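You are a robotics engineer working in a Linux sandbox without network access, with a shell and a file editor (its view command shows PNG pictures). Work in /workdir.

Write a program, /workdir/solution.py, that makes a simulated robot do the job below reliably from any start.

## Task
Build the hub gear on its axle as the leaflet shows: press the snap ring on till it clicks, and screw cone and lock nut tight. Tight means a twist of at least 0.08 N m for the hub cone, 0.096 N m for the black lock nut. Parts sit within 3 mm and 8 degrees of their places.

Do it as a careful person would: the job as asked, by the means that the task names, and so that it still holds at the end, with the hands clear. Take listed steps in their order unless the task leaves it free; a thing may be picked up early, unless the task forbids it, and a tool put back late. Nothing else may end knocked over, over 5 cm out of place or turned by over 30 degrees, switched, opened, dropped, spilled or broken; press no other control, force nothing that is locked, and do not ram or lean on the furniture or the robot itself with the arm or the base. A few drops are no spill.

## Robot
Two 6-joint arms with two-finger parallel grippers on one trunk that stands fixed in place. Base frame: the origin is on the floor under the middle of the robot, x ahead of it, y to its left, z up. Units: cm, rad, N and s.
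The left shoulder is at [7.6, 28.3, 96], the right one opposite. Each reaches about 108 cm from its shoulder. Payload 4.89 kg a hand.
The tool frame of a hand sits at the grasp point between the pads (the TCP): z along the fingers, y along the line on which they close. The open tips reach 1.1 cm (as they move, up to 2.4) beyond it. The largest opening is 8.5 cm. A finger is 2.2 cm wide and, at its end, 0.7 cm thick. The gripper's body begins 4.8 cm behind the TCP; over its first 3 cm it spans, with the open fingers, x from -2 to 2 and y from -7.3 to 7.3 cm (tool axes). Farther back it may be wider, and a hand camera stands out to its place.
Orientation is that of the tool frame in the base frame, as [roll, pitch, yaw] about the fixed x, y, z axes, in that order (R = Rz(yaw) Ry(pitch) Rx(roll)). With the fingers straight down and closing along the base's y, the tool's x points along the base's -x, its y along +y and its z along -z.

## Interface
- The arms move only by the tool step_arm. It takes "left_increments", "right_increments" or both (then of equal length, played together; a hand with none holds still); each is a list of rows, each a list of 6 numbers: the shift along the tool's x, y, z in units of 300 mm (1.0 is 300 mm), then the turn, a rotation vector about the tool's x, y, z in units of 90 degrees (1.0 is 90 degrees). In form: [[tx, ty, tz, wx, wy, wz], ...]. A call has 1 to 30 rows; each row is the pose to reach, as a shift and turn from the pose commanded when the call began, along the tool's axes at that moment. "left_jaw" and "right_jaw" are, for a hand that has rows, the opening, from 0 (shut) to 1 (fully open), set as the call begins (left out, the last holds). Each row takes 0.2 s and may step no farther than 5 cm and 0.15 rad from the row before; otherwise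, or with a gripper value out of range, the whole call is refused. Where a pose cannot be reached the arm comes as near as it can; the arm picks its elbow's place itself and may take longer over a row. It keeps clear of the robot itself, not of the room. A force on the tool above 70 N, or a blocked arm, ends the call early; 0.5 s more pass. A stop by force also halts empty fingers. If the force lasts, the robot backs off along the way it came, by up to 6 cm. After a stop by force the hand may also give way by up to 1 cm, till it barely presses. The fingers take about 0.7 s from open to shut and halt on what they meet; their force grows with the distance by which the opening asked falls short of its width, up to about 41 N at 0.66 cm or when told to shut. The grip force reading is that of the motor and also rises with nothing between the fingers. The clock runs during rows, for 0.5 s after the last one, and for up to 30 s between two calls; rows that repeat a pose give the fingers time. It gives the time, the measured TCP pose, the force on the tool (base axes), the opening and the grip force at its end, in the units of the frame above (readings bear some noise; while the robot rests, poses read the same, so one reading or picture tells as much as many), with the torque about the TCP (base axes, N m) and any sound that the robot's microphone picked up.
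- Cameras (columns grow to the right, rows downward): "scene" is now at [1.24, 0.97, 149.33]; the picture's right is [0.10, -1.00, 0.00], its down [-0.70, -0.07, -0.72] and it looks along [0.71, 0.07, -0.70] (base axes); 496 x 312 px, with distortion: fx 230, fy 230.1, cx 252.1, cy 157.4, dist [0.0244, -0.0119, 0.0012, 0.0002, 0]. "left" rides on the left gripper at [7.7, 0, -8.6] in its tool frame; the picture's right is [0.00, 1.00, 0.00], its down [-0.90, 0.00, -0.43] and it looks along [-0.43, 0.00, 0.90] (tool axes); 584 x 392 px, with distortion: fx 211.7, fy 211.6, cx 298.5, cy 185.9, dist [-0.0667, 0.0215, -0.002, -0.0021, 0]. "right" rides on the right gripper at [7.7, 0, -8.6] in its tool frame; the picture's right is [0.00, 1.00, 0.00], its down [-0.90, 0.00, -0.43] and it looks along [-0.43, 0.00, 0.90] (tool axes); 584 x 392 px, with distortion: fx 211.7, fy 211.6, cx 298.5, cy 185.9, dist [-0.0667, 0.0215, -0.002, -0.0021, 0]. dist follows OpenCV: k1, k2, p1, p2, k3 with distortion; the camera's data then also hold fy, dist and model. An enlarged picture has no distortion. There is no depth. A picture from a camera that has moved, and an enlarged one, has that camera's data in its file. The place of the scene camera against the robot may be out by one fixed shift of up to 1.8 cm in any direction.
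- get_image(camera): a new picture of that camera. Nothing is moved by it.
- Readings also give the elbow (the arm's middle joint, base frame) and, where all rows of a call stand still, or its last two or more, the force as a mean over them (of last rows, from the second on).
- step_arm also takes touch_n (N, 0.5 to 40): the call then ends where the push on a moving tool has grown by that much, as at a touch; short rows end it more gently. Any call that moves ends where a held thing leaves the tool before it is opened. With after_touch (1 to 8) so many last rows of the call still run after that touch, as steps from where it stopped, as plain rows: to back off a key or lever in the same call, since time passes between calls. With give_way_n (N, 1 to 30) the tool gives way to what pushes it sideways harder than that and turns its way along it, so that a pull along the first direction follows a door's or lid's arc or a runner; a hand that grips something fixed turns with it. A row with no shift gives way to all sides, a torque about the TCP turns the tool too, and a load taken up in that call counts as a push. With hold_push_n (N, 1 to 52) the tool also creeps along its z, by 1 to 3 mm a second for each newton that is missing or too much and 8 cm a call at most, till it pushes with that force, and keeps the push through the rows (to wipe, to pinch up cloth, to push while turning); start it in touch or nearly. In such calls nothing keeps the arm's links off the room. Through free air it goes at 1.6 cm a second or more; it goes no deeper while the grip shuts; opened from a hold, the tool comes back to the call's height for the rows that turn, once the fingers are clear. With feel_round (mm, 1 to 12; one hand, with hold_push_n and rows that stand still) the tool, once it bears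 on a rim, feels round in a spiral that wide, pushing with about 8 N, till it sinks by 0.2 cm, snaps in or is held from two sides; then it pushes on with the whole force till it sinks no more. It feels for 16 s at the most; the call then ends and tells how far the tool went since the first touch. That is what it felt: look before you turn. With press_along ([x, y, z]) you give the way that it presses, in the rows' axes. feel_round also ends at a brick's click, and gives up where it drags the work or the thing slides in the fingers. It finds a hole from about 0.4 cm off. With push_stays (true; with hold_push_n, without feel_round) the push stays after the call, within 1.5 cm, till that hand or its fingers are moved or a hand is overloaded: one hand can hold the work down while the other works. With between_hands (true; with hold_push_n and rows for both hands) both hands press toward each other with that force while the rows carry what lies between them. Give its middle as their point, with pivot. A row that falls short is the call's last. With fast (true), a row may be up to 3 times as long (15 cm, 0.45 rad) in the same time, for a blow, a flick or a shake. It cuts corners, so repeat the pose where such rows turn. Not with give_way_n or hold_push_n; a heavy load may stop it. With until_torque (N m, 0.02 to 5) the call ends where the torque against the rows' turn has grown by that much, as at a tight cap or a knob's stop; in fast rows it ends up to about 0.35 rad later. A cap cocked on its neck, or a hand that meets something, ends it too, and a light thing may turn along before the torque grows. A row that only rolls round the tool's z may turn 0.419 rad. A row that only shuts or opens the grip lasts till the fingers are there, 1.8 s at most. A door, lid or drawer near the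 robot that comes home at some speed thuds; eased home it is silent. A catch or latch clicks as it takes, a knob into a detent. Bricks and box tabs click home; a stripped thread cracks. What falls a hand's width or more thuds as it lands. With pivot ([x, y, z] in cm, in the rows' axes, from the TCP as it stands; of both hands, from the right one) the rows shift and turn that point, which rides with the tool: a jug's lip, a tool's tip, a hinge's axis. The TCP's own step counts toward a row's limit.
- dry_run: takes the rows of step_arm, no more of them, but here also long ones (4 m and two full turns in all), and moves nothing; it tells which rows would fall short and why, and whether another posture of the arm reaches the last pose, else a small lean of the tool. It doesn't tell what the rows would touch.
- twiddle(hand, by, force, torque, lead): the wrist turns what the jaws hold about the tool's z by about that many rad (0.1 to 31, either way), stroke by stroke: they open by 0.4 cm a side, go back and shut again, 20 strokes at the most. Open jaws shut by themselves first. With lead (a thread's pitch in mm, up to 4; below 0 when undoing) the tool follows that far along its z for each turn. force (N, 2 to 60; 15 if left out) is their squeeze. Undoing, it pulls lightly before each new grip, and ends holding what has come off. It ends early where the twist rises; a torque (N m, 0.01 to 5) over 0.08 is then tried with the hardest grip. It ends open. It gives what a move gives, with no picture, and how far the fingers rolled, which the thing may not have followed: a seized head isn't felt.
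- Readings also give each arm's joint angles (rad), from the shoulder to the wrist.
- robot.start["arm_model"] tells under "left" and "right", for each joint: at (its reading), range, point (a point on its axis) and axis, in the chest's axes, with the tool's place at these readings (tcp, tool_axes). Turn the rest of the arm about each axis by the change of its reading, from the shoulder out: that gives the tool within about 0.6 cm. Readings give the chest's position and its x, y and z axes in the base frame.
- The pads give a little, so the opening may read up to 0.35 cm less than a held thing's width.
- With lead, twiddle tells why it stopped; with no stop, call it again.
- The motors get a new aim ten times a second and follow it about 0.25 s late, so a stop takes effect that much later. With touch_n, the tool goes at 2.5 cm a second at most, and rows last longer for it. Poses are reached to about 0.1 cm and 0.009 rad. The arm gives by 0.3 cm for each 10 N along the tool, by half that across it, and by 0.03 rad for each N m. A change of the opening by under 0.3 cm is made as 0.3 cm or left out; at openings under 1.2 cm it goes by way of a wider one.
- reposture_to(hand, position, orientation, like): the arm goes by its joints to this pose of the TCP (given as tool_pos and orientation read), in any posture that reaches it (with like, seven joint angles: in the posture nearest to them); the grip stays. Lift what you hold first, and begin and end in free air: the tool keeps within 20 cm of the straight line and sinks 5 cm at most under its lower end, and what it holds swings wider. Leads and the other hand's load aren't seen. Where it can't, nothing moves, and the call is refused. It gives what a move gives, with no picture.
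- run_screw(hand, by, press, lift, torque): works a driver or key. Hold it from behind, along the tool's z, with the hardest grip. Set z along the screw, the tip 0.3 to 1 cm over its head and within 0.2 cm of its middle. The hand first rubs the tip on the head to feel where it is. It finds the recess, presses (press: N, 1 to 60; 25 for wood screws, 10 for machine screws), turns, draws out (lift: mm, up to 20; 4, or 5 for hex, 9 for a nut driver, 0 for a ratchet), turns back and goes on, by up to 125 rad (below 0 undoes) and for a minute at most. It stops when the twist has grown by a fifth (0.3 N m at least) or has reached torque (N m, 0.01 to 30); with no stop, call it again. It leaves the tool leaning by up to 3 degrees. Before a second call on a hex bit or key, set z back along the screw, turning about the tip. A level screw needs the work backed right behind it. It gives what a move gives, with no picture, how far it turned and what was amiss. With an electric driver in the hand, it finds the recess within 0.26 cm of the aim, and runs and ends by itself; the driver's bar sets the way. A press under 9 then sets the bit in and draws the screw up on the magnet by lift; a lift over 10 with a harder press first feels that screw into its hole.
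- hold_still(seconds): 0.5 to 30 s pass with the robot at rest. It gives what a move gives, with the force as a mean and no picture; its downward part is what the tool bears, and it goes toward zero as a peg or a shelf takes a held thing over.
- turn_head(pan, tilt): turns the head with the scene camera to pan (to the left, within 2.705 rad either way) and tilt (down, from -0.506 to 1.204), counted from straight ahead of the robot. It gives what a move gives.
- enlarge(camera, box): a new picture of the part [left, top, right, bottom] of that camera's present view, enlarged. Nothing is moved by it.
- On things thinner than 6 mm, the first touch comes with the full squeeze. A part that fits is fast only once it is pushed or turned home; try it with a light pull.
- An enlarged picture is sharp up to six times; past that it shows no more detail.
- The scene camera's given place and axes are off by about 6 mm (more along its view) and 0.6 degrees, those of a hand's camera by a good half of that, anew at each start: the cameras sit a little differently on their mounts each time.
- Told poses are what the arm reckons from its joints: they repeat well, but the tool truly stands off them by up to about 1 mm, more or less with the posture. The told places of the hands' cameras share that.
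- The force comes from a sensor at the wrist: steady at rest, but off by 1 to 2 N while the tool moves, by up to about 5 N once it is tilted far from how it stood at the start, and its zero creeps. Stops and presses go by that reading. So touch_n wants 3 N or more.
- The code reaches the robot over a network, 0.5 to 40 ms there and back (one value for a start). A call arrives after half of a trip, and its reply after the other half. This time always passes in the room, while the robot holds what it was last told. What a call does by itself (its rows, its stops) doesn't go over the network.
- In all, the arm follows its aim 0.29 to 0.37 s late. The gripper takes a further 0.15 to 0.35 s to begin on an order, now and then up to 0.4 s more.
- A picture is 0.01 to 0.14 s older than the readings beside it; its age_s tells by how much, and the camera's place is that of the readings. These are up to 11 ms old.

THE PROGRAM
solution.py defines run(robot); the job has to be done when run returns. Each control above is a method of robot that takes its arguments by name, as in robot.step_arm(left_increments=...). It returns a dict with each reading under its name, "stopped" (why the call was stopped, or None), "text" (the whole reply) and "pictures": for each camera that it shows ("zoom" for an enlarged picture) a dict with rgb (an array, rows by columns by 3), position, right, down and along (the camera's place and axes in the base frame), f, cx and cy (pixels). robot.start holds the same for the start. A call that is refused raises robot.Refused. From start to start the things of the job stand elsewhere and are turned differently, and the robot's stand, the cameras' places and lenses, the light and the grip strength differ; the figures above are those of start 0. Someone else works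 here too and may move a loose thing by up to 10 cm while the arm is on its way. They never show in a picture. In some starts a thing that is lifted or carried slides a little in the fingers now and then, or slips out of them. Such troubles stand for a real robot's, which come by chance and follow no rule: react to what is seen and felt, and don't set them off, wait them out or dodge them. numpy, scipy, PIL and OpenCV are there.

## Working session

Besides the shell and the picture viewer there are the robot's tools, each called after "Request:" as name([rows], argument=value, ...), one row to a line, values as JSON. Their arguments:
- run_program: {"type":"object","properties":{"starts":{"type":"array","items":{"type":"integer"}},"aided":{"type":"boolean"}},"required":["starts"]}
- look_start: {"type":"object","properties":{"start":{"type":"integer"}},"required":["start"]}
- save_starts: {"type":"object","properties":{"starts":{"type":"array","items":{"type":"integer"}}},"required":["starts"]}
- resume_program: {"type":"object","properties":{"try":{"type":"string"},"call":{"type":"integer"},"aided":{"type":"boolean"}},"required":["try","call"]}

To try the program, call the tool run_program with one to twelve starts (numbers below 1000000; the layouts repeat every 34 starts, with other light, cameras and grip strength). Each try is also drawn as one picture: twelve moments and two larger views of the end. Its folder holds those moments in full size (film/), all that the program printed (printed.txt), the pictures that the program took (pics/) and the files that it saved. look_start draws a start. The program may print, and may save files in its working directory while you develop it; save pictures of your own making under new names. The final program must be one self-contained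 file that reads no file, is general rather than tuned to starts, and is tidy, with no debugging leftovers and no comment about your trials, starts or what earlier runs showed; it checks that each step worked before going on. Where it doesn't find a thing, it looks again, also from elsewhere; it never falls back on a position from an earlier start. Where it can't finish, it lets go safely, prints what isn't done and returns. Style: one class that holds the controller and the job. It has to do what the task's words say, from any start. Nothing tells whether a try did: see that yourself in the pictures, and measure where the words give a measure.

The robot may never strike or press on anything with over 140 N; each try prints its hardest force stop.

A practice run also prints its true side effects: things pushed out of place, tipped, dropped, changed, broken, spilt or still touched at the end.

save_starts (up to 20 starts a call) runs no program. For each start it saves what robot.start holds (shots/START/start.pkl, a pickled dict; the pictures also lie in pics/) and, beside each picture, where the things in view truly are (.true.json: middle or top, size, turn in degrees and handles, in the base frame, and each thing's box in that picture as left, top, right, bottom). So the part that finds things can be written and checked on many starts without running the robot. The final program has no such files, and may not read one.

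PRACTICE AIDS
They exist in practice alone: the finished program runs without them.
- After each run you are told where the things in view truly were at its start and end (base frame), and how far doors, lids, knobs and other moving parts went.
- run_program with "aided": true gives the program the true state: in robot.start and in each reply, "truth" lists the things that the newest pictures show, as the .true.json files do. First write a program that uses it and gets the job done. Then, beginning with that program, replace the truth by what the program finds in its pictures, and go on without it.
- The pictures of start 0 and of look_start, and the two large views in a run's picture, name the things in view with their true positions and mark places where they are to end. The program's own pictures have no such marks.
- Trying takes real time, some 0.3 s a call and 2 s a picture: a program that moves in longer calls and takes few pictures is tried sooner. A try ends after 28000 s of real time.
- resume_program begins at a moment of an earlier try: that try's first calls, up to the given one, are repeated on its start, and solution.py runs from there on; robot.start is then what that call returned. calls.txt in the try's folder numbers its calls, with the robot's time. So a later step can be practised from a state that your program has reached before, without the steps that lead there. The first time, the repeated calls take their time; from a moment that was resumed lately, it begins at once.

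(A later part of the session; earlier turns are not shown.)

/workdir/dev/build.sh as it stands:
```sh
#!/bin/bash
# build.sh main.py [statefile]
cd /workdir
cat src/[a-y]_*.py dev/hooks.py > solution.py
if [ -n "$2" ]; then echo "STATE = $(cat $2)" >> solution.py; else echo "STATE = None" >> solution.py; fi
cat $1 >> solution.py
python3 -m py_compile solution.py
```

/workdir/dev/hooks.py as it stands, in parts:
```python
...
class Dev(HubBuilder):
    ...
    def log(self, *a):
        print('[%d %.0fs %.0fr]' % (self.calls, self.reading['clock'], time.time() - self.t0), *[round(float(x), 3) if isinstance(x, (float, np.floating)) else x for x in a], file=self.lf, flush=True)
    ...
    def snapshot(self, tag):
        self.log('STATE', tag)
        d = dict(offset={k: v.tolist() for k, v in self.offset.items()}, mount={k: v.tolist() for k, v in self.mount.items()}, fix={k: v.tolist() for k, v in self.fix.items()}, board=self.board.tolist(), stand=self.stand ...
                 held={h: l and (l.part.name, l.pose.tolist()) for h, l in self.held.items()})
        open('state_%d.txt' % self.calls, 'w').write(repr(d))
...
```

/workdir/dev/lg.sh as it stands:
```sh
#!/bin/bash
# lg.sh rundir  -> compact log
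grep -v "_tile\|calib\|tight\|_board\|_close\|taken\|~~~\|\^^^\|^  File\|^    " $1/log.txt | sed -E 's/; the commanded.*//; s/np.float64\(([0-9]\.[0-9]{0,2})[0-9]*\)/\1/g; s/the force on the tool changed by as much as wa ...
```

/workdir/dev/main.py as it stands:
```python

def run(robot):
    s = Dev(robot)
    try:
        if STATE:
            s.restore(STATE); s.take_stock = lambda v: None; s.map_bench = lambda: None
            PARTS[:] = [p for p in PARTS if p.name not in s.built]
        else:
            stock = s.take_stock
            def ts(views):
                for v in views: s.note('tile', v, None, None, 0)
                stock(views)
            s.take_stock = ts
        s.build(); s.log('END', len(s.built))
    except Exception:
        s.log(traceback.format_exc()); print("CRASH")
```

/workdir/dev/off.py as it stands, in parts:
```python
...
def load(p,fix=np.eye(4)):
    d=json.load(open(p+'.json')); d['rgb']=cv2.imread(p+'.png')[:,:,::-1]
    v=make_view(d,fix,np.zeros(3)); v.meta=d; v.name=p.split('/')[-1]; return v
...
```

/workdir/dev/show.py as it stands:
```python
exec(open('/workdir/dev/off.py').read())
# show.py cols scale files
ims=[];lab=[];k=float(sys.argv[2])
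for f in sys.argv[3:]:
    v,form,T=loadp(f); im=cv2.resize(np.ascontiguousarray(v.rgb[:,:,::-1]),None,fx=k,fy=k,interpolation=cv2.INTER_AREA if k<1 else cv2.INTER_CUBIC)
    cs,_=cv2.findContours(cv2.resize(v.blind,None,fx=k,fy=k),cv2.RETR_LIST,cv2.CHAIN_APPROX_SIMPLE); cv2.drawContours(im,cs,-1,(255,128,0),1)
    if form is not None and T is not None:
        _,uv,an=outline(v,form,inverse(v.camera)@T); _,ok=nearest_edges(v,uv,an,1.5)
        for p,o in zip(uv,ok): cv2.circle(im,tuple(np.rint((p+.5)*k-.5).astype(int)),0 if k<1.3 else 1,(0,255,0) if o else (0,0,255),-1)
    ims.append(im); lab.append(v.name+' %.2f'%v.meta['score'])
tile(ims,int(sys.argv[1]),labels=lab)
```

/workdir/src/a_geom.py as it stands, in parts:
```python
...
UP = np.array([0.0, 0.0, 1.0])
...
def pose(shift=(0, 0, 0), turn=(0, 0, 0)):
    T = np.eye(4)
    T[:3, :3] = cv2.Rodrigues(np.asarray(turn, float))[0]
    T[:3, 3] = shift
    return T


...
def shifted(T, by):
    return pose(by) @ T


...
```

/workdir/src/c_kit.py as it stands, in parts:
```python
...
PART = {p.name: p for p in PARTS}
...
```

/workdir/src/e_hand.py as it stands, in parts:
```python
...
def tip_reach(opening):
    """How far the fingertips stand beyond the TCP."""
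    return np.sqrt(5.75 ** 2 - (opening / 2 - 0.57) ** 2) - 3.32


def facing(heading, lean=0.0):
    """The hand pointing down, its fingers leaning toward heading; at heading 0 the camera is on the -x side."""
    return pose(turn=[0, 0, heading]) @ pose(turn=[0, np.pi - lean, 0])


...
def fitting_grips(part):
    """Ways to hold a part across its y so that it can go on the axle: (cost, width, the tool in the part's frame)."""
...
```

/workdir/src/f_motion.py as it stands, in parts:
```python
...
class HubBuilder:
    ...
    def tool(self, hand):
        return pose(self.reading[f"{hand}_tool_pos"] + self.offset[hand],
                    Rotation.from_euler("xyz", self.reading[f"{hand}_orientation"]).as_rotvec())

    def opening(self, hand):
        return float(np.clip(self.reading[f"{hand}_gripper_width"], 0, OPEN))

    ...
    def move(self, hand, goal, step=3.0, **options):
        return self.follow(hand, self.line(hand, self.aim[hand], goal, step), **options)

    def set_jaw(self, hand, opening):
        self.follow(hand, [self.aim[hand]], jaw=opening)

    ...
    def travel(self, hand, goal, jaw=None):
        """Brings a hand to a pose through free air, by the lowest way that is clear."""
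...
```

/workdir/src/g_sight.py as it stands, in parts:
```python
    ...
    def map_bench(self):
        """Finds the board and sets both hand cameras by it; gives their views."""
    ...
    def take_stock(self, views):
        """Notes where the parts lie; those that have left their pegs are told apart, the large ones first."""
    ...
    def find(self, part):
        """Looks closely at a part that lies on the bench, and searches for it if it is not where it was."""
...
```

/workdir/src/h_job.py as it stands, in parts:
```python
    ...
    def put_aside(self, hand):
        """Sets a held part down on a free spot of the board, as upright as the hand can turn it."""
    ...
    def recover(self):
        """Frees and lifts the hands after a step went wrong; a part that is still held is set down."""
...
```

```bash
cd /workdir; for k in 14 3 4 5; do echo == $k; dev/lg.sh runs/019_start$k | grep "GRIP\|TOUCH\|TROUBLE\|no plan\|Error\|heard\|limit" | sed -E 's/^[0-9]+ //; s/GRIP [a-z]+ //' | cut -c1-100 | paste - - ; done
```

```text
== 14
TOUCH lean 0 tips -0.01 [-1.2 0.6 1.5]	plate 0.22 0.20 0.35 3.71 0.4 [-1.8 -1.4 3.9]
plate 0.14 0.16 0.38 3.6 0.6 [-3.4 0.5 6.2]	plate 0.07 0.07 0.34 3.71 0.7 [-2.4 0.2 6.9]
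plate 0.0 -0.01 0.10 4.29 25.6 [-0.1 0.1 3.7]	TOUCH lean 0.09 tips -0.01 [-1.4 0.2 1.3]
plate 0.22 0.22 0.35 3.77 0.2 [-1.2 1. 3.4]	plate 0.14 0.11 0.32 3.77 0.0 [-1.7 0.9 5.4]
plate 0.07 0.07 0.08 4.41 25.7 [-0.5 0.8 0.5]	plate 0.0 0.01 0.04 4.41 26.4 [-0.8 0.5 1.3]
TROUBLE the lock washer is not gripped as meant	TOUCH lean 0 tips -0.03 [-0.6 -0.3 1.2]
collar 0.22 0.24 0.39 0.87 0.1 [-1.4 0.2 3.6]	collar 0.14 0.18 0.41 0.81 0.1 [-2. -0.5 5.8]
collar 0.07 0.07 0.09 1.51 32.3 [-0.9 0.7 1.6]	collar 0.0 -0.00 0.00 1.51 32.3 [-0.3 0.2 1.2]
TOUCH lean 0.09 tips -0.00 [-0.2 0.4 1.3]	collar 0.22 0.19 0.19 1.51 26.7 [-0.5 0.8 1. ]
collar 0.14 0.14 0.14 1.51 33.3 [-0.9 0.5 0.7]	collar 0.07 0.00 0.10 1.51 32.8 [-0.6 0.4 1. ]
collar 0.0 0.01 0.02 1.51 32.5 [-0.3 0.2 1.8]	TOUCH lean 0 tips -0.02 [-0.6 0.1 0.9]
cage 0.22 0.23 0.24 4.73 35.6 [-0.9 0.1 0.1]	cage 0.14 0.14 0.16 4.73 34.9 [-0.7 -0.1 0.4]
cage 0.07 0.07 0.08 4.73 35.4 [-0.4 0.4 0.8]	cage 0.0 0.02 0.05 4.73 34.8 [-1.6 0.6 3.4]
TOUCH lean 0.28 tips -0.02 [0.2 0.4 1.5]	cage 0.22 0.26 0.28 4.64 26.6 [-1.4 0.9 3.6]
cage 0.14 0.14 0.16 4.67 34.7 [0.6 -0.2 0.9]	cage 0.07 0.09 0.1 4.67 35.0 [-0.4 0.2 0.4]
cage 0.0 -0.03 0.01 4.67 35.3 [0.6 0.6 1.5]	no plan 0
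TOUCH lean 0.28 tips 0.00 [1.2 1.2 1.3]	ring 0.22 0.18 0.46 3.89 1.3 [-0.2 0.8 5.1]
ring 0.14 0.14 0.48 3.71 1.1 [-0.9 2.3 7. ]	ring 0.07 0.09 0.52 3.57 1.3 [-3.3 0.4 10.2]
ring 0.0 -0.13 0.02 4.47 34.7 [-0.1 1.4 6.8]	
== 3
TOUCH lean 0 tips -0.01 [0. 0.9 0.7]	plate 0.22 0.21 0.35 3.72 0.4 [0. 0.9 2.4]
plate 0.14 0.14 0.36 3.72 0.2 [0.2 0.3 4. ]	plate 0.07 0.01 0.06 4.41 24.2 [-0.1 0. 0.1]
plate 0.0 -0.01 0.01 4.41 24.9 [0.5 0.3 0. ]	TOUCH lean 0.09 tips -0.02 [0.9 0.4 0.3]
plate 0.22 0.19 0.32 3.76 0.2 [-0.7 1.1 2.7]	plate 0.14 0.18 0.35 3.67 0.1 [-1.9 1.1 3.1]
plate 0.07 0.12 0.32 3.67 0.1 [-0.9 1.6 4.8]	plate 0.0 -0.03 0.02 4.41 24.8 [-0.2 0.5 0. ]
TOUCH lean 0 tips -0.02 [0.8 0.9 0.2]	washer 0.14 0.12 0.17 1.32 0.0 [0.1 0.4 1.4]
washer 0.07 0.03 0.17 1.32 0.0 [-0.6 0.5 3. ]	washer 0.0 0.01 0.16 1.32 0.0 [-0.7 -0.2 3.5]
TOUCH lean 0.09 tips -0.02 [-0.3 0.7 1.2]	washer 0.14 0.13 0.18 1.32 0.1 [0.3 1. 1.2]
washer 0.07 0.05 0.17 1.32 0.5 [-0.2 -0.5 2.5]	washer 0.0 0.00 0.17 1.32 0.7 [-0.8 0.5 4. ]
TOUCH lean 0 tips 0.04 [-0.2 -0.4 -0.1]	collar 0.22 0.18 0.22 1.51 23.6 [-0.1 0.1 -0.1]
collar 0.14 0.10 0.11 1.51 30.2 [-0.6 -0.3 -0.1]	collar 0.07 0.04 0.05 1.51 29.7 [-0.2 -0.6 -0.5]
collar 0.0 -0.01 0.00 1.51 29.7 [-0.5 0.6 -0.2]	TOUCH lean 0.28 tips 0.01 [-1.4 0.5 -0.5]
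collar 0.22 0.17 0.18 1.47 24.2 [-1.6 0.8 -0.6]	collar 0.14 0.09 0.09 1.51 31.4 [-0.8 0.4 -1.4]
collar 0.07 0.03 0.03 1.51 30.4 [-1.1 0.5 -1. ]	collar 0.0 0.00 0.00 1.51 30.5 [-1.1 0.7 -1.7]
TOUCH lean 0 tips 0.01 [-0.6 -0.2 0.3]	cage 0.22 0.16 0.17 4.68 29.0 [0.3 0. -0.4]
cage 0.14 0.13 0.14 4.68 25.2 [-0.5 0. -0.2]	cage 0.07 0.07 0.09 4.68 25.6 [-0.9 0.6 -0.5]
cage 0.0 -0.01 0.03 4.68 24.7 [-0.7 -0.1 -0.7]	TOUCH lean 0.09 tips 0.00 [-0.1 -0.4 0.5]
cage 0.22 0.22 0.22 4.72 32.5 [-0.1 -0.4 -0.7]	cage 0.14 0.15 0.16 4.72 32.5 [0.2 -0.1 -0.1]
cage 0.07 0.08 0.09 4.72 32.7 [-0.1 -0.1 -0.2]	cage 0.0 0.04 0.04 4.72 32.7 [0.2 0.2 -0.2]
TOUCH lean 0 tips 0.01 [-0.5 -0.4 -0.1]	ring 0.22 0.26 0.25 4.41 24.6 [-0.1 0.1 -0.3]
ring 0.14 0.16 0.22 4.43 24.0 [-0.6 0.4 1.9]	ring 0.07 0.1 0.1 4.43 24.6 [0.2 -0.1 0.3]
ring 0.0 -0.03 0.04 4.43 24.6 [0.1 0.3 -0.5]	TOUCH lean 0.28 tips 0.00 [-1.6 0.9 -0.3]
ring 0.22 0.23 0.24 4.41 25.1 [-1. 0.9 -1.6]	ring 0.14 0.12 0.14 4.43 25.2 [-1.4 0.7 -1.4]
ring 0.07 0.10 0.10 4.43 24.7 [-0.8 0.9 -1.4]	ring 0.0 -0.00 0.03 4.43 24.7 [-1.7 0.8 -0.6]
== 4
TOUCH lean 0 tips -0.01 [-0.1 0.1 0.7]	plate 0.22 0.21 0.39 3.72 0.2 [-1.4 1.1 3.7]
plate 0.14 0.16 0.38 3.72 0.1 [-1.3 -0.2 5.2]	plate 0.07 0.08 0.37 3.72 0.0 [-1.2 0.2 6.2]
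plate 0.0 0.03 0.07 4.4 26.5 [-0.5 0.6 2.3]	TOUCH lean 0.28 tips 0.00 [-0.8 0.3 -0.7]
plate 0.22 0.17 0.36 3.72 0.2 [-1.7 0.4 2.7]	plate 0.14 0.11 0.41 3.48 0.8 [-1.1 0.1 4.5]
plate 0.07 0.04 0.34 3.68 0.0 [-1.7 0.5 5.6]	plate 0.0 0.06 0.32 3.72 0.5 [-2.1 0.2 7.1]
TOUCH lean 0 tips 0.00 [-0.4 0.9 0.3]	washer 0.14 0.10 0.22 1.28 0.0 [-0.6 1.1 2.9]
washer 0.07 0.04 0.22 1.24 0.0 [-1.4 0.9 3.8]	washer 0.0 -0.00 0.19 1.28 0.2 [-1.6 1.1 5.7]
TOUCH lean 0.28 tips -0.0 [-1.1 0.3 -0.1]	washer 0.14 0.12 0.17 1.28 0.1 [-0.4 0.2 1.3]
washer 0.07 0.06 0.18 1.28 0.1 [-0.8 0.2 2.1]	washer 0.0 0.03 0.13 1.28 0.3 [-1.3 1.3 2. ]
TOUCH lean 0 tips 0.00 [-0.6 0.2 0.6]	collar 0.22 0.20 0.23 1.52 25.0 [-0.7 0.5 0.1]
collar 0.14 0.10 0.11 1.52 29.5 [-0.9 0.1 -0.1]	collar 0.07 0.03 0.04 1.52 24.4 [-0.2 0.4 -0.3]
collar 0.0 -0.03 -0.00 1.52 24.2 [-0.2 -0.1 -0.4]	TOUCH lean 0.28 tips -0.00 [-0.7 -0.1 -0.5]
collar 0.22 0.26 0.38 0.92 0.1 [-1.3 0.3 2.2]	collar 0.14 0.14 0.14 1.52 25.9 [-1.1 0.4 -0.5]
collar 0.07 0.06 0.06 1.52 29.9 [-0.7 0.1 -1.2]	collar 0.0 0.01 0.01 1.52 24.4 [-0.9 0.8 -0.9]
TOUCH lean 0 tips -0.02 [-0.7 0.3 0.8]	cage 0.22 0.21 0.33 4.04 0.3 [-1. 1.1 2.1]
cage 0.14 0.10 0.31 4.04 1.2 [0. -0.1 3.2]	cage 0.07 0.08 0.29 4.08 1.1 [-1.1 0.1 4.7]
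cage 0.0 -0.04 -0.01 4.68 26.9 [-0.3 0.7 0. ]	TOUCH lean 0.28 tips -0.02 [-0.1 0.9 -0.1]
cage 0.22 0.22 0.40 4.0 1.0 [-2.3 0.9 3.4]	cage 0.14 0.13 0.39 4.0 0.7 [-2. 0.4 4. ]
cage 0.07 0.05 0.37 4.0 0.6 [-2.8 0.2 5.3]	cage 0.0 -0.03 0.04 3.96 0.1 [-0.8 0.3 -1.4]
TOUCH lean 0 tips 0.16 [0. 1. 0.7]	ring 0.22 0.23 0.46 3.84 0.0 [-1.5 1.9 4.6]
ring 0.14 0.09 0.12 4.48 26.9 [-0.4 0.7 -0.4]	ring 0.07 0.06 0.08 4.48 28.0 [-0.7 0.9 0.3]
ring 0.0 0.03 0.09 4.48 27.6 [-0.7 2.5 2.2]	TOUCH lean 0.09 tips 0.11 [-0.7 0.7 0.6]
ring 0.22 0.25 0.46 3.8 0.0 [-1.2 1.1 4.1]	ring 0.14 0.13 0.43 3.8 0.4 [-2. 1.1 6.2]
ring 0.07 0.02 0.03 4.48 26.6 [-0.6 1.2 0. ]	ring 0.0 0.01 0.01 4.48 27.5 [-0.6 1.3 -0.2]
== 5
TOUCH lean 0 tips 0.38 [-0.1 -0.7 3.8]	plate 0.22 0.53 0.46 3.75 0.0 [0.3 -1.4 4.7]
plate 0.14 0.50 0.40 3.72 0.3 [0. -0.6 6.2]	plate 0.07 0.11 0.33 3.75 0.5 [-1.1 -0.2 6.1]
plate 0.0 -0.00 0.34 3.81 1.9 [-0.6 -2.3 6. ]	TOUCH lean 0.28 tips -0.01 [1.6 0. 1. ]
plate 0.22 0.22 0.36 3.72 0.1 [0.7 0.2 0.5]	plate 0.14 0.08 0.10 4.23 19.4 [0.8 0. 1.5]
plate 0.07 0.08 0.10 4.29 22.9 [0.8 -0.6 1.3]	plate 0.0 0.00 0.02 4.29 22.6 [1.1 0.1 0.8]
TOUCH lean 0 tips -0.03 [0. -0.3 0.5]	washer 0.14 0.19 0.19 1.23 0.1 [-0.2 -0.1 1.1]
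washer 0.07 0.10 0.18 1.23 0.0 [-1.2 0.2 2.3]	washer 0.0 -0.00 0.20 1.17 0.1 [0.2 -0.4 1. ]
TOUCH lean 0.09 tips -0.01 [-0.2 0.6 0.9]	washer 0.14 0.10 0.19 1.23 0.2 [-0.2 -0.6 2.2]
washer 0.07 0.05 0.18 1.23 0.0 [-1.2 -0.3 3.7]	washer 0.0 0.04 0.16 1.23 0.0 [-0.1 0. 2.8]
TOUCH lean 0 tips 1.26 [-0.6 -0.3 3.8]	collar 0.22 1.21 1.29 0.84 1.1 [0.1 2.7 22.4]
collar 0.14 0.31 0.37 1.53 27.4 [-1.3 1.7 14.8]	collar 0.07 0.35 0.39 1.56 33.4 [-1.2 -1.3 6.8]
collar 0.0 0.3 0.37 1.56 32.9 [1.1 -1. 10.7]	TOUCH lean 0.09 tips 0.66 [0. -0.5 0.7]
collar 0.22 0.62 0.71 1.08 20.4 [-2.2 0.8 7.1]	collar 0.14 0.52 0.64 1.23 18.7 [-1.6 2.5 16.9]
collar 0.07 0.42 0.62 1.35 21.3 [-5.1 2.1 28.6]	collar 0.0 0.38 0.61 1.44 26.3 [-5. -4.1 41.6]
TOUCH lean 0 tips -0.03 [0.2 0.1 0.8]	cage 0.22 0.27 0.17 4.71 30.2 [0.2 0. 0.7]
cage 0.14 0.10 0.12 4.71 30.9 [-1.1 -0.2 0.5]	cage 0.07 0.06 0.08 4.71 30.4 [-0.2 0.4 0.5]
cage 0.0 0.01 0.01 4.71 30.6 [-0.1 -0.2 0.4]	TOUCH lean 0.09 tips -0.03 [1. 0. 1.5]
cage 0.22 0.23 0.58 4.05 1.0 [-2.8 1.1 7.2]	cage 0.14 0.19 0.57 4.08 0.6 [-1.5 0.8 8.4]
cage 0.07 0.19 0.68 3.03 0.3 [-1.3 1.8 5.5]	cage 0.0 0.05 -0.00 4.71 30.6 [-0.6 0.5 3.1]
TROUBLE the snap ring is not where it was	
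```

```bash
cd /workdir; dev/lg.sh runs/019_start14 | grep -A7 "STATE lock washer"; dev/lg.sh runs/019_start5 | grep -v "GRIP\|grip 0\|TOUCH\|touch" | uniq -f2; python3 - <<'E'
import pickle,glob
last=None
for f in sorted(glob.glob('/workdir/runs/019_start5/*.pkl')):
    d=pickle.load(open(f,'rb'))
    c=[(t['name'],t['centre']) for t in d['truth'] or [] if t['name'] in('ball ring','snap ring')]
    if c!=last and c: print(f.split('/')[-1],c); last=c
E
python3 dev/show.py 3 0.9 runs/019_start5/*pre_snap* runs/019_start14/*pre_lock* $(ls runs/019_start3/*_grip.pkl | sed -n '4p;11p;3p')
```

```text
137 STATE lock washer
137 PLAN lock washer left lean 5 (0.27, 0.38)
139 016_pre_lock_washer 0.78 [0.03 -0.01 0. ]
141 down [0.02 0.03 -0.02] [-0.3 0.1 1.2]
142 >> step_arm ['stopped in row 1 (left hand): the held thing left the tool
142 grip 0.0 32.2 [-0.3 0.9 3. ]
142 TROUBLE the lock washer is not gripped as meant
144 STATE spring collar
69 stock planet carrier 0.73 (array([3.51, 10.80, 0.03]), 0.0)
69 stock gear ring 0.75 (array([9.80, 26.06, -0.53]), np.float64(14.07))
69 stock ball ring 0.72 (array([-13.21 , 1.74, -0.03]), 0.0)
69 stock driver 0.87 (array([3.13, -27.62, 0.05]), 0.0)
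69 stock hub cone 0.82 (array([11.73, -27.63, -1.26]), 0.0)
69 stock clutch spring 0.86 (array([-0.69, 29.33, 0.04 ]), 0.0)
69 STATE carrier plate
69 PLAN carrier plate left lean 0 (0.01, 0.59)
71 003_pre_carrier_plate 0.69 [0.02 0.02 0. ]
73 down [-0.04 0.04 -0.02] [-0.3 0. 0.6]
74 grip 4.41 38.3 [-0.5 0. 0.1]
76 004_held_carrier_plate 0.63 [0.00 0.02 0.00] [0.84 -0.30 0.10] TRUE [-3.8 10.1] z [4.3 5.2] yaw -0 tilt 1
76 ASIDE [-9.03 -4.15] 0.76 180.0
87 005_find_carrier_plate 0.70 [-9.09 -4.11 -0.03] 0.0
87 PLAN carrier plate left lean 0 (0.67, 0.11)
111 PLAN carrier plate left lean 16 (1.21, 0.03)
117 >> step_arm ['stopped in row 1 (left hand): the held thing left the tool
135 STATE lock washer
135 PLAN lock washer left lean 0 (0.00, 0.38)
137 016_pre_lock_washer 0.81 [-0.02 0.05 0. ]
139 down [-0.05 -0.02 0.00] [0.6 -0.5 1.3]
140 grip 2.01 39.1 [0.3 -0.8 0.9]
142 017_held_lock_washer 0.88 [0.01 -0.02 0.02] [0.05 0.22 -0. ] TRUE [-11.45 -22.86] z [4.4 4.6] yaw -0 tilt 0
142 ASIDE [-10.5 -17.30] 0.58 180.0
152 018_find_lock_washer 0.85 [-10.50 -17.31 0.02] 0.0
152 PLAN lock washer left lean 0 (0.56, 0.13)
168 >> step_arm ['stopped in row 1 (left hand): the held thing left the tool
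171 PLAN lock washer left lean 5 (0.71, 0.11)
190 STATE spring collar
190 PLAN spring collar left lean 0 (0.10, 0.23)
192 027_pre_spring_collar 0.65 [0.10 0.02 0. ]
194 down [0.04 0.03 0.05 ] [-0.2 0.1 1.1]
195 grip 1.59 39.0 [-0.2 0.1 1.5]
197 028_held_spring_collar 0.84 [-0.02 0.00 0.01] [-0.00 0.64 0. ] TRUE [-7.43 28.4 ] z [4.3 4.7] yaw -0 tilt 0
197 ASIDE [-7.56 4.61] 0.53 180.0
208 029_find_spring_collar 0.64 [-7.83 3.59 0.00] 0.0
208 PLAN spring collar left lean 0 (0.69, 0.11)
232 PLAN spring collar left lean 5 (0.83, 0.08)
256 STATE ball cage
256 PLAN ball cage left lean 0 (0.01, 0.45)
258 040_pre_ball_cage 0.75 [0.00 0.02 0. ]
260 down [-0.01 -0.01 0.07] [-0.1 0.6 0.5]
261 grip 4.68 38.8 [0.1 0.7 0.6]
263 041_held_ball_cage 0.61 [0.02 -0.02 -0.00] [-0.11 -0.10 0.27] TRUE [3.43 -19.27] z [4.3 4.8] yaw -0 tilt 0
263 ASIDE [-1.68 -15.84] 0.23 180.0
273 042_find_ball_cage 0.50 [-1.67 -15.84 -0.05] 0.0
273 PLAN ball cage left lean 0 (0.79, 0.09)
297 PLAN ball cage left lean 5 (0.94, 0.06)
313 >> step_arm ['stopped in row 1 (left hand): the held thing left the tool
321 STATE snap ring
321 PLAN snap ring left lean 0 (0.00, 0.39)
323 053_pre_snap_ring 0.24 [0.12 0.39 0. ]
323 TROUBLE the snap ring is not where it was
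001_board.pkl [('ball ring', [66.7, 18.0, 75.9])]
005_find_carrier_plate.pkl [('ball ring', [71.6, 18.8, 75.9])]
008_grip.pkl [('ball ring', [71.7, 18.2, 77.1])]
009_grip.pkl [('ball ring', [71.6, 18.1, 77.2])]
010_grip.pkl [('ball ring', [71.8, 19.6, 75.9])]
032_grip.pkl [('ball ring', [71.9, 18.8, 76.0])]
033_grip.pkl [('ball ring', [71.5, 18.4, 75.9])]
034_grip.pkl [('ball ring', [71.5, 18.3, 75.9])]
036_grip.pkl [('ball ring', [71.7, 18.2, 75.9])]
037_grip.pkl [('ball ring', [71.9, 18.2, 75.9])]
038_grip.pkl [('ball ring', [71.8, 18.1, 75.9])]
039_grip.pkl [('ball ring', [71.8, 18.0, 75.9])]
040_pre_ball_cage.pkl [('ball ring', [71.5, 18.3, 75.9])]
052_grip.pkl [('ball ring', [71.5, 18.2, 75.9])]
```

View /workdir/pics/m.png

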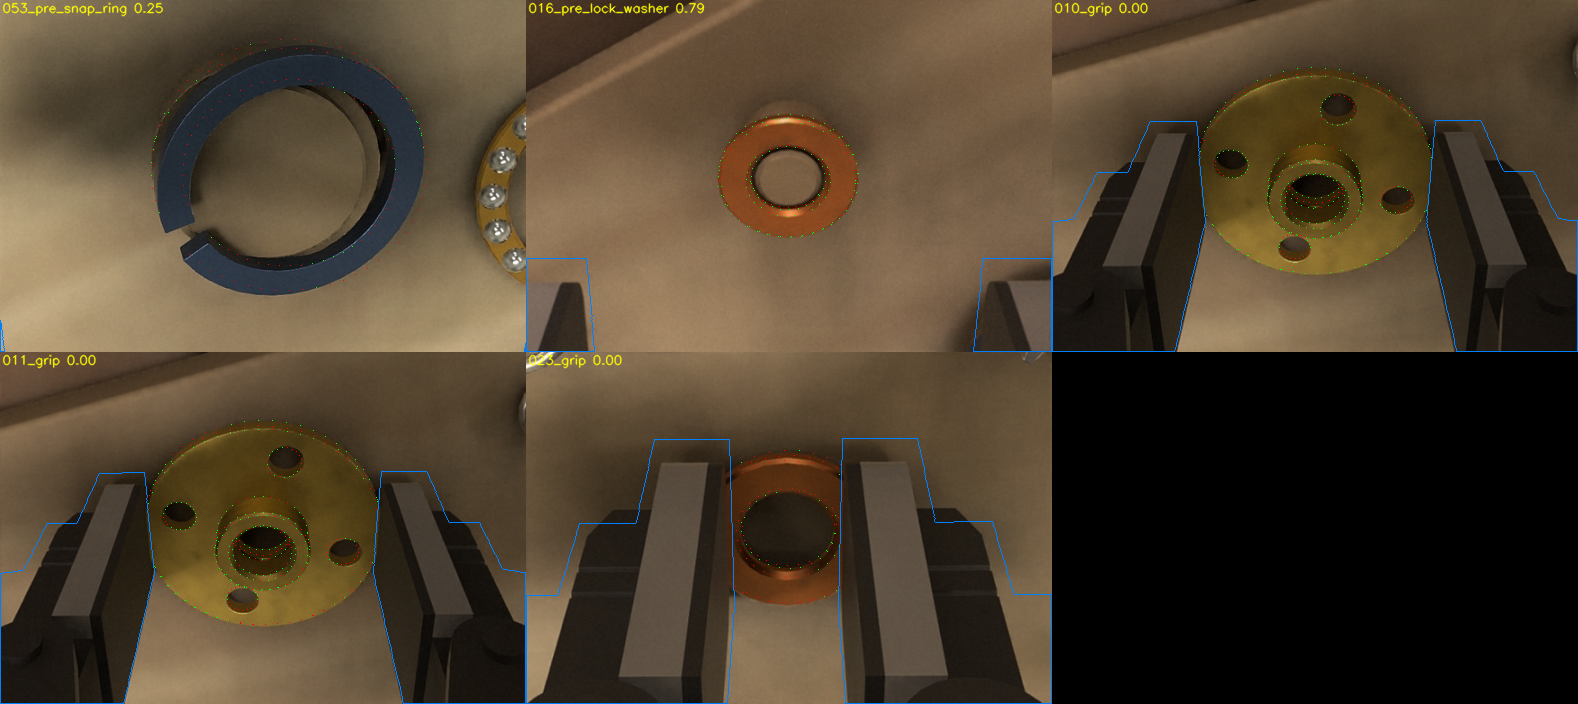

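```bash
cd /workdir
cat > dev/exp9.py <<'E'

def run(robot):
    s = Dev(robot)
    try:
        s.take_stock(s.map_bench())
        for name in ('lock washer', 'carrier plate'):
          try:
            part = PART[name]; s.snapshot(name); W = {'lock washer': 2.0, 'carrier plate': 4.44}[name]
            sj = s.set_jaw
            def soft(hand, o):
                if o == 0: sj(hand, W + 0.17); sj(hand, W - 0.17)
                sj(hand, o)
            s.set_jaw = soft
            plan = s.plan(part, fitting_grips(part), []); s.take(part, plan); s.put_aside(plan.hand); s.set_jaw = sj; s.find(part)
            g = [(0, part.width, pose(UP * 0.1) @ facing(0) @ pose([0, 0, -tip_reach(part.width)]))]
            plan = s.plan(part, g, [])
            hand = plan.hand; take = plan.lying @ plan.grip
            s.travel(hand, shifted(take, UP * 3), jaw=part.width + 0.9)
            s.move(hand, shifted(take, UP * 0.3)); s.move(hand, shifted(take, -UP * 0.6), step=0.08, touch_n=4)
            take = shifted(take, UP * ((s.tool(hand) - take)[2, 3] + tip_reach(W) - tip_reach(s.opening(hand)) + 0.01))
            for stages in ((0.2, -0.12, -9), (-0.12, -9), (0.03, -0.3, -9), (0.03, -9), (-0.04, -9)):
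                for h in (0.1, 0.03, -0.05):
                    s.move(hand, shifted(take, UP * 1.0), jaw=part.width + 0.9); s.move(hand, shifted(take, UP * h), step=0.5)
                    out = ['%.2f' % (s.tool(hand) - take)[2, 3]]
                    for d in stages:
                        s.set_jaw(hand, max(W + d, 0))
                        out.append('| z%.2f o%.2f %.0fN' % ((s.tool(hand) - take)[2, 3], s.opening(hand) - W, s.reading[hand + '_grip_force']))
                        if d < -0.1 and s.reading[hand + '_grip_force'] < 3 and (s.tool(hand) - take)[2, 3] > .15: break
                    s.log('GRIP', stages, h, *out)
                    s.set_jaw(hand, part.width + 0.9)
            s.move(hand, shifted(take, UP * 3.5))
          except RuntimeError as e:
            s.log('TROUBLE', e); s.recover()
    except Exception:
        s.log(traceback.format_exc()); print("CRASH")
E
dev/build.sh dev/exp9.py
```

```text
(no output)
```

Request:
run_program(starts=[14,4,7], aided=true)

```text
start 14: the program ran to its end; ended at 493 s after 277 calls; force stops 0; side effects: none; picture: runs/020_start14/film.png
truly, at the start (base frame, cm): planet carrier middle [95.1, 24.5, 76.6], turned -84.0 degrees; sun gear middle [95.2, 30.8, 76.1], turned -84.0 degrees; planet gear middle [81.7, 20.5, 76.1], turned -84.0 degrees; planet gear middle [81.2, 25.4, 76.1], turned -84.0 degrees; planet gear middle [80.7, 30.4, 76.1], turned -84.0 degrees; planet gear middle [80.3, 35.4, 76.1], turned -84.0 degrees; carrier plate middle [87.9, 23.1, 76.4], turned -84.0 degrees; gear ring middle [100.3, 45.3, 75.1], turned 171.0 degrees; clutch middle [87.8, 30.4, 76.2], turned -84.0 degrees; clutch spring middle [78.6, 24.0, 75.9], turned 101.0 degrees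; spring collar middle [82.4, 40.9, 76.2], turned -84.0 degrees; ball ring middle [81.0, 12.1, 75.9], turned 166.0 degrees; ball cage middle [98.1, -5.4, 76.3], turned -84.0 degrees; driver middle [106.5, -14.5, 75.2], turned 35.0 degrees; hub sprocket middle [86.9, 1.2, 76.1], turned -84.0 degrees; lock washer middle [83.6, -10.5, 76.2], turned -84.0 degrees
truly, at the end (base frame, cm): planet carrier middle [95.1, 24.5, 76.6], turned -84.0 degrees; sun gear middle [95.2, 30.8, 76.1], turned -84.0 degrees; planet gear middle [81.7, 20.5, 76.1], turned -84.0 degrees; planet gear middle [81.2, 25.4, 76.1], turned -84.0 degrees; planet gear middle [80.8, 30.4, 76.1], turned -84.0 degrees; planet gear middle [80.3, 35.4, 76.1], turned -84.0 degrees; carrier plate middle [84.1, -4.9, 75.6], turned 111.0 degrees; gear ring middle [100.3, 45.3, 75.1], turned 171.0 degrees; clutch middle [87.8, 30.4, 76.2], turned -84.0 degrees; clutch spring middle [78.6, 24.0, 75.9], turned 101.0 degrees; spring collar middle [82.4, 40.9, 76.2], turned -84.0 degrees; ball ring middle [81.0, 12.1, 75.9], turned 166.0 degrees; driver middle [106.5, -14.5, 75.2], turned 35.0 degrees; hub sprocket middle [86.9, 1.2, 76.1], turned -84.0 degrees; lock washer middle [85.3, 17.5, 75.3], turned 136.0 degrees; snap ring middle [89.6, -7.9, 76.2], turned -84.0 degrees

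start 4: the program ran to its end; ended at 464 s after 276 calls; force stops 2, the hardest at 70 N; side effects: none; picture: runs/020_start4/film.png
truly, at the start (base frame, cm): planet carrier middle [79.9, 50.1, 75.4], turned 77.0 degrees; sun gear middle [75.3, 39.9, 76.1], turned -79.0 degrees; planet gear middle [62.8, 28.4, 76.1], turned -79.0 degrees; planet gear middle [61.9, 33.3, 76.1], turned -79.0 degrees; planet gear middle [60.9, 38.2, 76.1], turned -79.0 degrees; planet gear middle [60.0, 43.1, 76.1], turned -79.0 degrees; carrier plate middle [68.7, 31.5, 76.4], turned -79.0 degrees; gear ring middle [67.8, 53.7, 76.2], turned -70.0 degrees; clutch middle [68.0, 38.8, 76.2], turned -79.0 degrees; clutch spring middle [56.6, 45.7, 75.9], turned 52.0 degrees; spring collar middle [61.7, 48.8, 76.2], turned -79.0 degrees; ball ring middle [75.8, 32.9, 75.9], turned 177.0 degrees; ball cage middle [81.3, 4.1, 76.3], turned -79.0 degrees; driver middle [86.2, -2.6, 76.3], turned -18.0 degrees; hub sprocket middle [69.6, 9.6, 76.1], turned -79.0 degrees; lock washer middle [67.3, -2.3, 76.2], turned -79.0 degrees
truly, at the end (base frame, cm): planet carrier middle [79.9, 50.1, 75.4], turned 77.0 degrees; sun gear middle [75.3, 39.9, 76.1], turned -79.0 degrees; planet gear middle [62.8, 28.4, 76.1], turned -79.0 degrees; planet gear middle [61.9, 33.3, 76.1], turned -79.0 degrees; planet gear middle [61.0, 38.2, 76.1], turned -79.0 degrees; planet gear middle [60.0, 43.1, 76.1], turned -79.0 degrees; carrier plate middle [67.2, 3.3, 75.6], turned 116.0 degrees; gear ring middle [67.8, 53.8, 76.1], turned -70.0 degrees; clutch middle [68.0, 38.8, 76.2], turned -79.0 degrees; clutch spring middle [56.6, 45.7, 75.9], turned 52.0 degrees; spring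 collar middle [61.7, 48.8, 76.2], turned -79.0 degrees; ball ring middle [75.8, 32.9, 75.9], turned 177.0 degrees; ball cage middle [81.3, 4.1, 76.3], turned -79.0 degrees; driver middle [86.2, -2.6, 76.3], turned -18.0 degrees; hub sprocket middle [69.6, 9.7, 76.1], turned -80.0 degrees; lock washer middle [66.5, 28.6, 75.3], turned -111.0 degrees

start 7: the program ran to its end; ended at 471 s after 278 calls; force stops 0; side effects: none; picture: runs/020_start7/film.png
truly, at the start (base frame, cm): planet carrier middle [101.7, 2.5, 75.4], turned -170.0 degrees; sun gear middle [92.5, -5.6, 76.1], turned -103.0 degrees; planet gear middle [76.4, -11.0, 76.1], turned -103.0 degrees; planet gear middle [77.5, -6.1, 76.1], turned -103.0 degrees; planet gear middle [78.7, -1.2, 76.1], turned -103.0 degrees; planet gear middle [79.9, 3.6, 76.1], turned -103.0 degrees; carrier plate middle [83.1, -10.5, 76.4], turned -103.0 degrees; gear ring middle [89.8, 7.6, 76.3], turned 29.0 degrees; clutch middle [85.3, -3.5, 76.2], turned -103.0 degrees; clutch spring middle [74.5, 0.1, 74.7], turned -171.0 degrees; spring collar middle [83.7, 8.2, 76.2], turned -103.0 degrees; ball ring middle [85.1, -32.1, 75.9], turned -103.0 degrees; ball cage middle [83.3, -40.7, 76.3], turned -103.0 degrees; driver middle [81.1, -48.8, 76.3], turned -103.0 degrees; hub sprocket middle [74.9, -30.9, 76.1], turned -103.0 degrees; lock washer middle [68.0, -40.8, 76.2], turned -103.0 degrees
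truly, at the end (base frame, cm): planet carrier middle [101.7, 2.5, 75.4], turned -170.0 degrees; sun gear middle [92.5, -5.6, 76.1], turned -103.0 degrees; planet gear middle [76.4, -11.0, 76.1], turned -103.0 degrees; planet gear middle [77.5, -6.1, 76.1], turned -103.0 degrees; planet gear middle [78.7, -1.2, 76.1], turned -103.0 degrees; planet gear middle [79.9, 3.6, 76.1], turned -103.0 degrees; carrier plate middle [75.2, -23.1, 75.6], turned 53.0 degrees; gear ring middle [89.8, 7.6, 76.3], turned 29.0 degrees; clutch middle [85.3, -3.5, 76.2], turned -103.0 degrees; clutch spring middle [74.5, 0.1, 74.7], turned -171.0 degrees; spring collar middle [83.7, 8.2, 76.2], turned -103.0 degrees; ball ring middle [85.1, -32.1, 75.9], turned -103.0 degrees; ball cage middle [83.3, -40.7, 76.3], turned -103.0 degrees; driver middle [81.1, -48.8, 76.3], turned -103.0 degrees; hub sprocket middle [74.9, -30.9, 76.1], turned -103.0 degrees; lock washer middle [74.4, -15.0, 75.3], turned 74.0 degrees
```

```bash
cd /workdir; for k in 14 4 7; do echo == $k; dev/lg.sh runs/020_start$k | grep "GRIP\|STATE\|TROUBLE\|no plan\|Error\|heard\|limit" | sed -E 's/^[0-9]+ //; s/GRIP //; s/0\././g' | cut -c1-100 ; done
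```

```text
== 14
STATE lock washer
(.2, -.12, -9) .1 .09 | z.09 o.20 0N | z.09 o-.12 0N | z.14 o-2.00 35N
(.2, -.12, -9) .03 .05 | z.04 o.20 0N | z.04 o-.12 0N | z.15 o-2.00 35N
(.2, -.12, -9) -.05 -.07 | z-.03 o.20 0N | z-.02 o-.09 1N | z-.01 o-.17 41N
(-.12, -9) .1 .04 | z.04 o-.09 0N | z.15 o-2.00 35N
(-.12, -9) .03 .12 | z.17 o-.09 0N
(-.12, -9) -.05 .10 | z.15 o-.03 1N
(.03, -.3, -9) .1 .09 | z.18 o.03 0N | z.16 o-.29 0N
(.03, -.3, -9) .03 .04 | z-.01 o.03 0N | z.19 o-.55 0N
(.03, -.3, -9) -.05 -.06 | z-.02 o.03 0N | z-.01 o-.12 17N | z-.01 o-.17 45N
(.03, -9) .1 .04 | z.07 o.03 0N | z.18 o-2.00 35N
(.03, -9) .03 .02 | z.02 o.00 0N | z.13 o-2.00 35N
(.03, -9) -.05 -.06 | z-.03 o.00 1N | z-.02 o-.17 45N
(-.04, -9) .1 .04 | z.03 o-.09 0N | z.15 o-2.00 36N
(-.04, -9) .03 .12 | z.17 o.00 1N | z.16 o-2.00 35N
(-.04, -9) -.05 .09 | z.13 o.03 1N | z.16 o-2.00 34N
STATE carrier plate
(.2, -.12, -9) .1 .06 | z.05 o.20 0N | z.05 o-.03 1N | z.09 o-.03 37N
(.2, -.12, -9) .03 -.04 | z-.04 o.23 0N | z.00 o-.03 3N | z.01 o-.03 39N
(.2, -.12, -9) -.05 -.10 | z-.02 o.20 0N | z.02 o-.03 4N | z.03 o-.03 40N
(-.12, -9) .1 .07 | z.08 o-.03 1N | z.51 o-2.76 45N
(-.12, -9) .03 .04 | z.04 o-.03 1N | z.08 o-.03 36N
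(-.12, -9) -.05 -.08 | z.01 o-.03 3N | z.02 o-.03 39N
(.03, -.3, -9) .1 .07 | z.07 o.08 0N | z.34 o-.47 0N
(.03, -.3, -9) .03 -.03 | z.00 o.03 0N | z.01 o-.03 17N | z.06 o-.03 40N
(.03, -.3, -9) -.05 -.09 | z-.01 o.03 0N | z.02 o-.03 18N | z.02 o-.03 42N
(.03, -9) .1 .09 | z.09 o.08 0N | z.54 o-2.76 45N
(.03, -9) .03 .06 | z.07 o.03 0N | z.11 o-.03 43N
(.03, -9) -.05 -.07 | z-.01 o.00 0N | z.02 o-.03 44N
(-.04, -9) .1 .11 | z.10 o.00 0N | z.54 o-2.76 45N
(-.04, -9) .03 -.05 | z.02 o.03 0N | z.09 o-.03 42N
(-.04, -9) -.05 -.09 | z-.01 o.00 0N | z.02 o-.03 45N
== 4
STATE lock washer
(.2, -.12, -9) .1 .12 | z.12 o.16 0N | z.12 o-.16 0N | z.20 o-2.00 36N
(.2, -.12, -9) .03 .05 | z.05 o.20 0N | z.07 o-.08 0N | z.17 o-2.00 36N
(.2, -.12, -9) -.05 -.04 | z-.00 o.20 0N | z.09 o-.16 2N | z.19 o-2.00 32N
(-.12, -9) .1 .14 | z.17 o-.12 1N
(-.12, -9) .03 .02 | z.04 o-.08 0N | z.18 o-2.00 36N
(-.12, -9) -.05 -.06 | z-.01 o-.08 0N | z.03 o-.16 46N
(.03, -.3, -9) .1 .10 | z.10 o.04 0N | z.11 o-.20 2N | z.19 o-2.00 36N
(.03, -.3, -9) .03 .05 | z.04 o.00 0N | z.20 o-.64 0N
(.03, -.3, -9) -.05 -.04 | z.01 o.08 1N | z.13 o-.28 2N | z.17 o-2.00 36N
(.03, -9) .1 .13 | z.13 o.00 0N | z.17 o-2.00 36N
(.03, -9) .03 .04 | z.04 o.00 0N | z.18 o-2.00 37N
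(.03, -9) -.05 .14 | z.18 o.00 1N | z.18 o-2.00 36N
(-.04, -9) .1 .10 | z.10 o.00 1N | z.19 o-2.00 36N
>> step_arm ['stops so far: 1, the hardest at 70 N', 'stopped in row 1 (left hand): the force on the
(-.04, -9) .03 .07 | z.07 o.00 0N | z.20 o-2.00 37N
(-.04, -9) -.05 -.03 | z.01 o.00 0N | z-.01 o-2.00 36N
STATE carrier plate
(.2, -.12, -9) .1 .08 | z.08 o.20 0N | z.09 o-.04 1N | z.53 o-2.84 46N
(.2, -.12, -9) .03 .06 | z.06 o.16 0N | z.06 o-.04 2N | z.10 o-.04 38N
(.2, -.12, -9) -.05 -.04 | z-.04 o.24 0N | z.01 o-.04 3N | z.04 o-.04 40N
(-.12, -9) .1 .10 | z.16 o-.12 0N
(-.12, -9) .03 .01 | z.01 o-.04 2N | z.08 o-.04 38N
(-.12, -9) -.05 -.02 | z.02 o-.04 2N | z.02 o-.04 40N
(.03, -.3, -9) .1 .11 | z.11 o.08 0N | z.27 o-.24 0N
(.03, -.3, -9) .03 .03 | z.02 o.04 0N | z.05 o-.04 17N | z.05 o-.04 44N
(.03, -.3, -9) -.05 -.01 | z-.00 o.08 0N | z.03 o-.04 18N | z.04 o-.04 44N
>> step_arm ['stops so far: 2, the hardest at 70 N', 'stopped in row 1 (left hand): the force on the
(.03, -9) .1 .08 | z.08 o.08 0N | z.54 o-2.84 46N
(.03, -9) .03 .01 | z.01 o.08 0N | z.04 o-.04 45N
(.03, -9) -.05 -.03 | z-.03 o.08 0N | z.02 o-.04 45N
(-.04, -9) .1 .12 | z.13 o.00 0N | z.55 o-2.84 46N
(-.04, -9) .03 -.02 | z-.00 o-.04 0N | z.03 o-.04 45N
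(-.04, -9) -.05 -.07 | z-.00 o.00 0N | z.03 o-.04 36N
== 7
STATE lock washer
(.2, -.12, -9) .1 .08 | z.08 o.23 0N | z.08 o-.08 0N | z.15 o-2.00 32N
(.2, -.12, -9) .03 .02 | z.02 o.21 0N | z.02 o-.13 0N | z.17 o-2.00 32N
(.2, -.12, -9) -.05 -.04 | z-.00 o.21 0N | z-.01 o-.13 3N | z-.01 o-.15 34N
(-.12, -9) .1 .06 | z.06 o-.15 0N | z.18 o-2.00 32N
(-.12, -9) .03 .04 | z.05 o-.13 0N | z.17 o-2.00 32N
(-.12, -9) -.05 -.07 | z-.02 o-.13 0N | z.01 o-.15 32N
(.03, -.3, -9) .1 .08 | z.08 o.04 0N | z.10 o-.25 0N | z.15 o-2.00 33N
(.03, -.3, -9) .03 .03 | z.03 o-.01 0N | z.10 o-.27 1N | z.15 o-2.00 32N
(.03, -.3, -9) -.05 -.06 | z-.01 o.04 0N | z-.00 o-.13 20N | z-.00 o-.15 42N
(.03, -9) .1 .12 | z.12 o.04 0N | z.17 o-2.00 32N
(.03, -9) .03 -.00 | z.01 o-.01 0N | z.03 o-2.00 34N
(.03, -9) -.05 -.07 | z-.02 o-.01 0N | z-.04 o-2.00 32N
(-.04, -9) .1 .08 | z.08 o-.01 0N | z.09 o-2.00 34N
(-.04, -9) .03 .01 | z.01 o-.01 0N | z.01 o-2.00 34N
(-.04, -9) -.05 -.02 | z-.00 o-.01 0N | z-.00 o-2.00 34N
STATE carrier plate
(.2, -.12, -9) .1 .11 | z.11 o.19 0N | z.12 o-.05 1N | z.56 o-2.76 42N
(.2, -.12, -9) .03 .10 | z.11 o.19 0N | z.01 o-.05 1N | z.03 o-.05 37N
(.2, -.12, -9) -.05 -.00 | z-.00 o.24 0N | z.02 o-.05 1N | z.04 o-.05 37N
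(-.12, -9) .1 .08 | z.10 o-.07 0N | z.56 o-2.76 42N
(-.12, -9) .03 .04 | z.04 o-.05 2N | z.55 o-2.76 42N
(-.12, -9) -.05 .11 | z.26 o-.07 3N
(.03, -.3, -9) .1 .18 | z.29 o.07 1N | z.34 o-.31 1N
(.03, -.3, -9) .03 -.01 | z.02 o.07 0N | z.33 o-.24 0N
(.03, -.3, -9) -.05 -.04 | z-.00 o.05 0N | z.03 o-.05 20N | z.03 o-.05 40N
(.03, -9) .1 .09 | z.09 o.00 0N | z.54 o-2.76 42N
(.03, -9) .03 -.03 | z-.00 o.00 0N | z.06 o-.05 42N
(.03, -9) -.05 -.06 | z-.00 o.05 0N | z.03 o-.05 33N
(-.04, -9) .1 .17 | z.17 o.05 0N | z.54 o-2.76 42N
(-.04, -9) .03 -.05 | z.05 o.00 0N | z.53 o-2.76 42N
(-.04, -9) -.05 -.04 | z.03 o.05 1N | z.05 o-.07 42N
```

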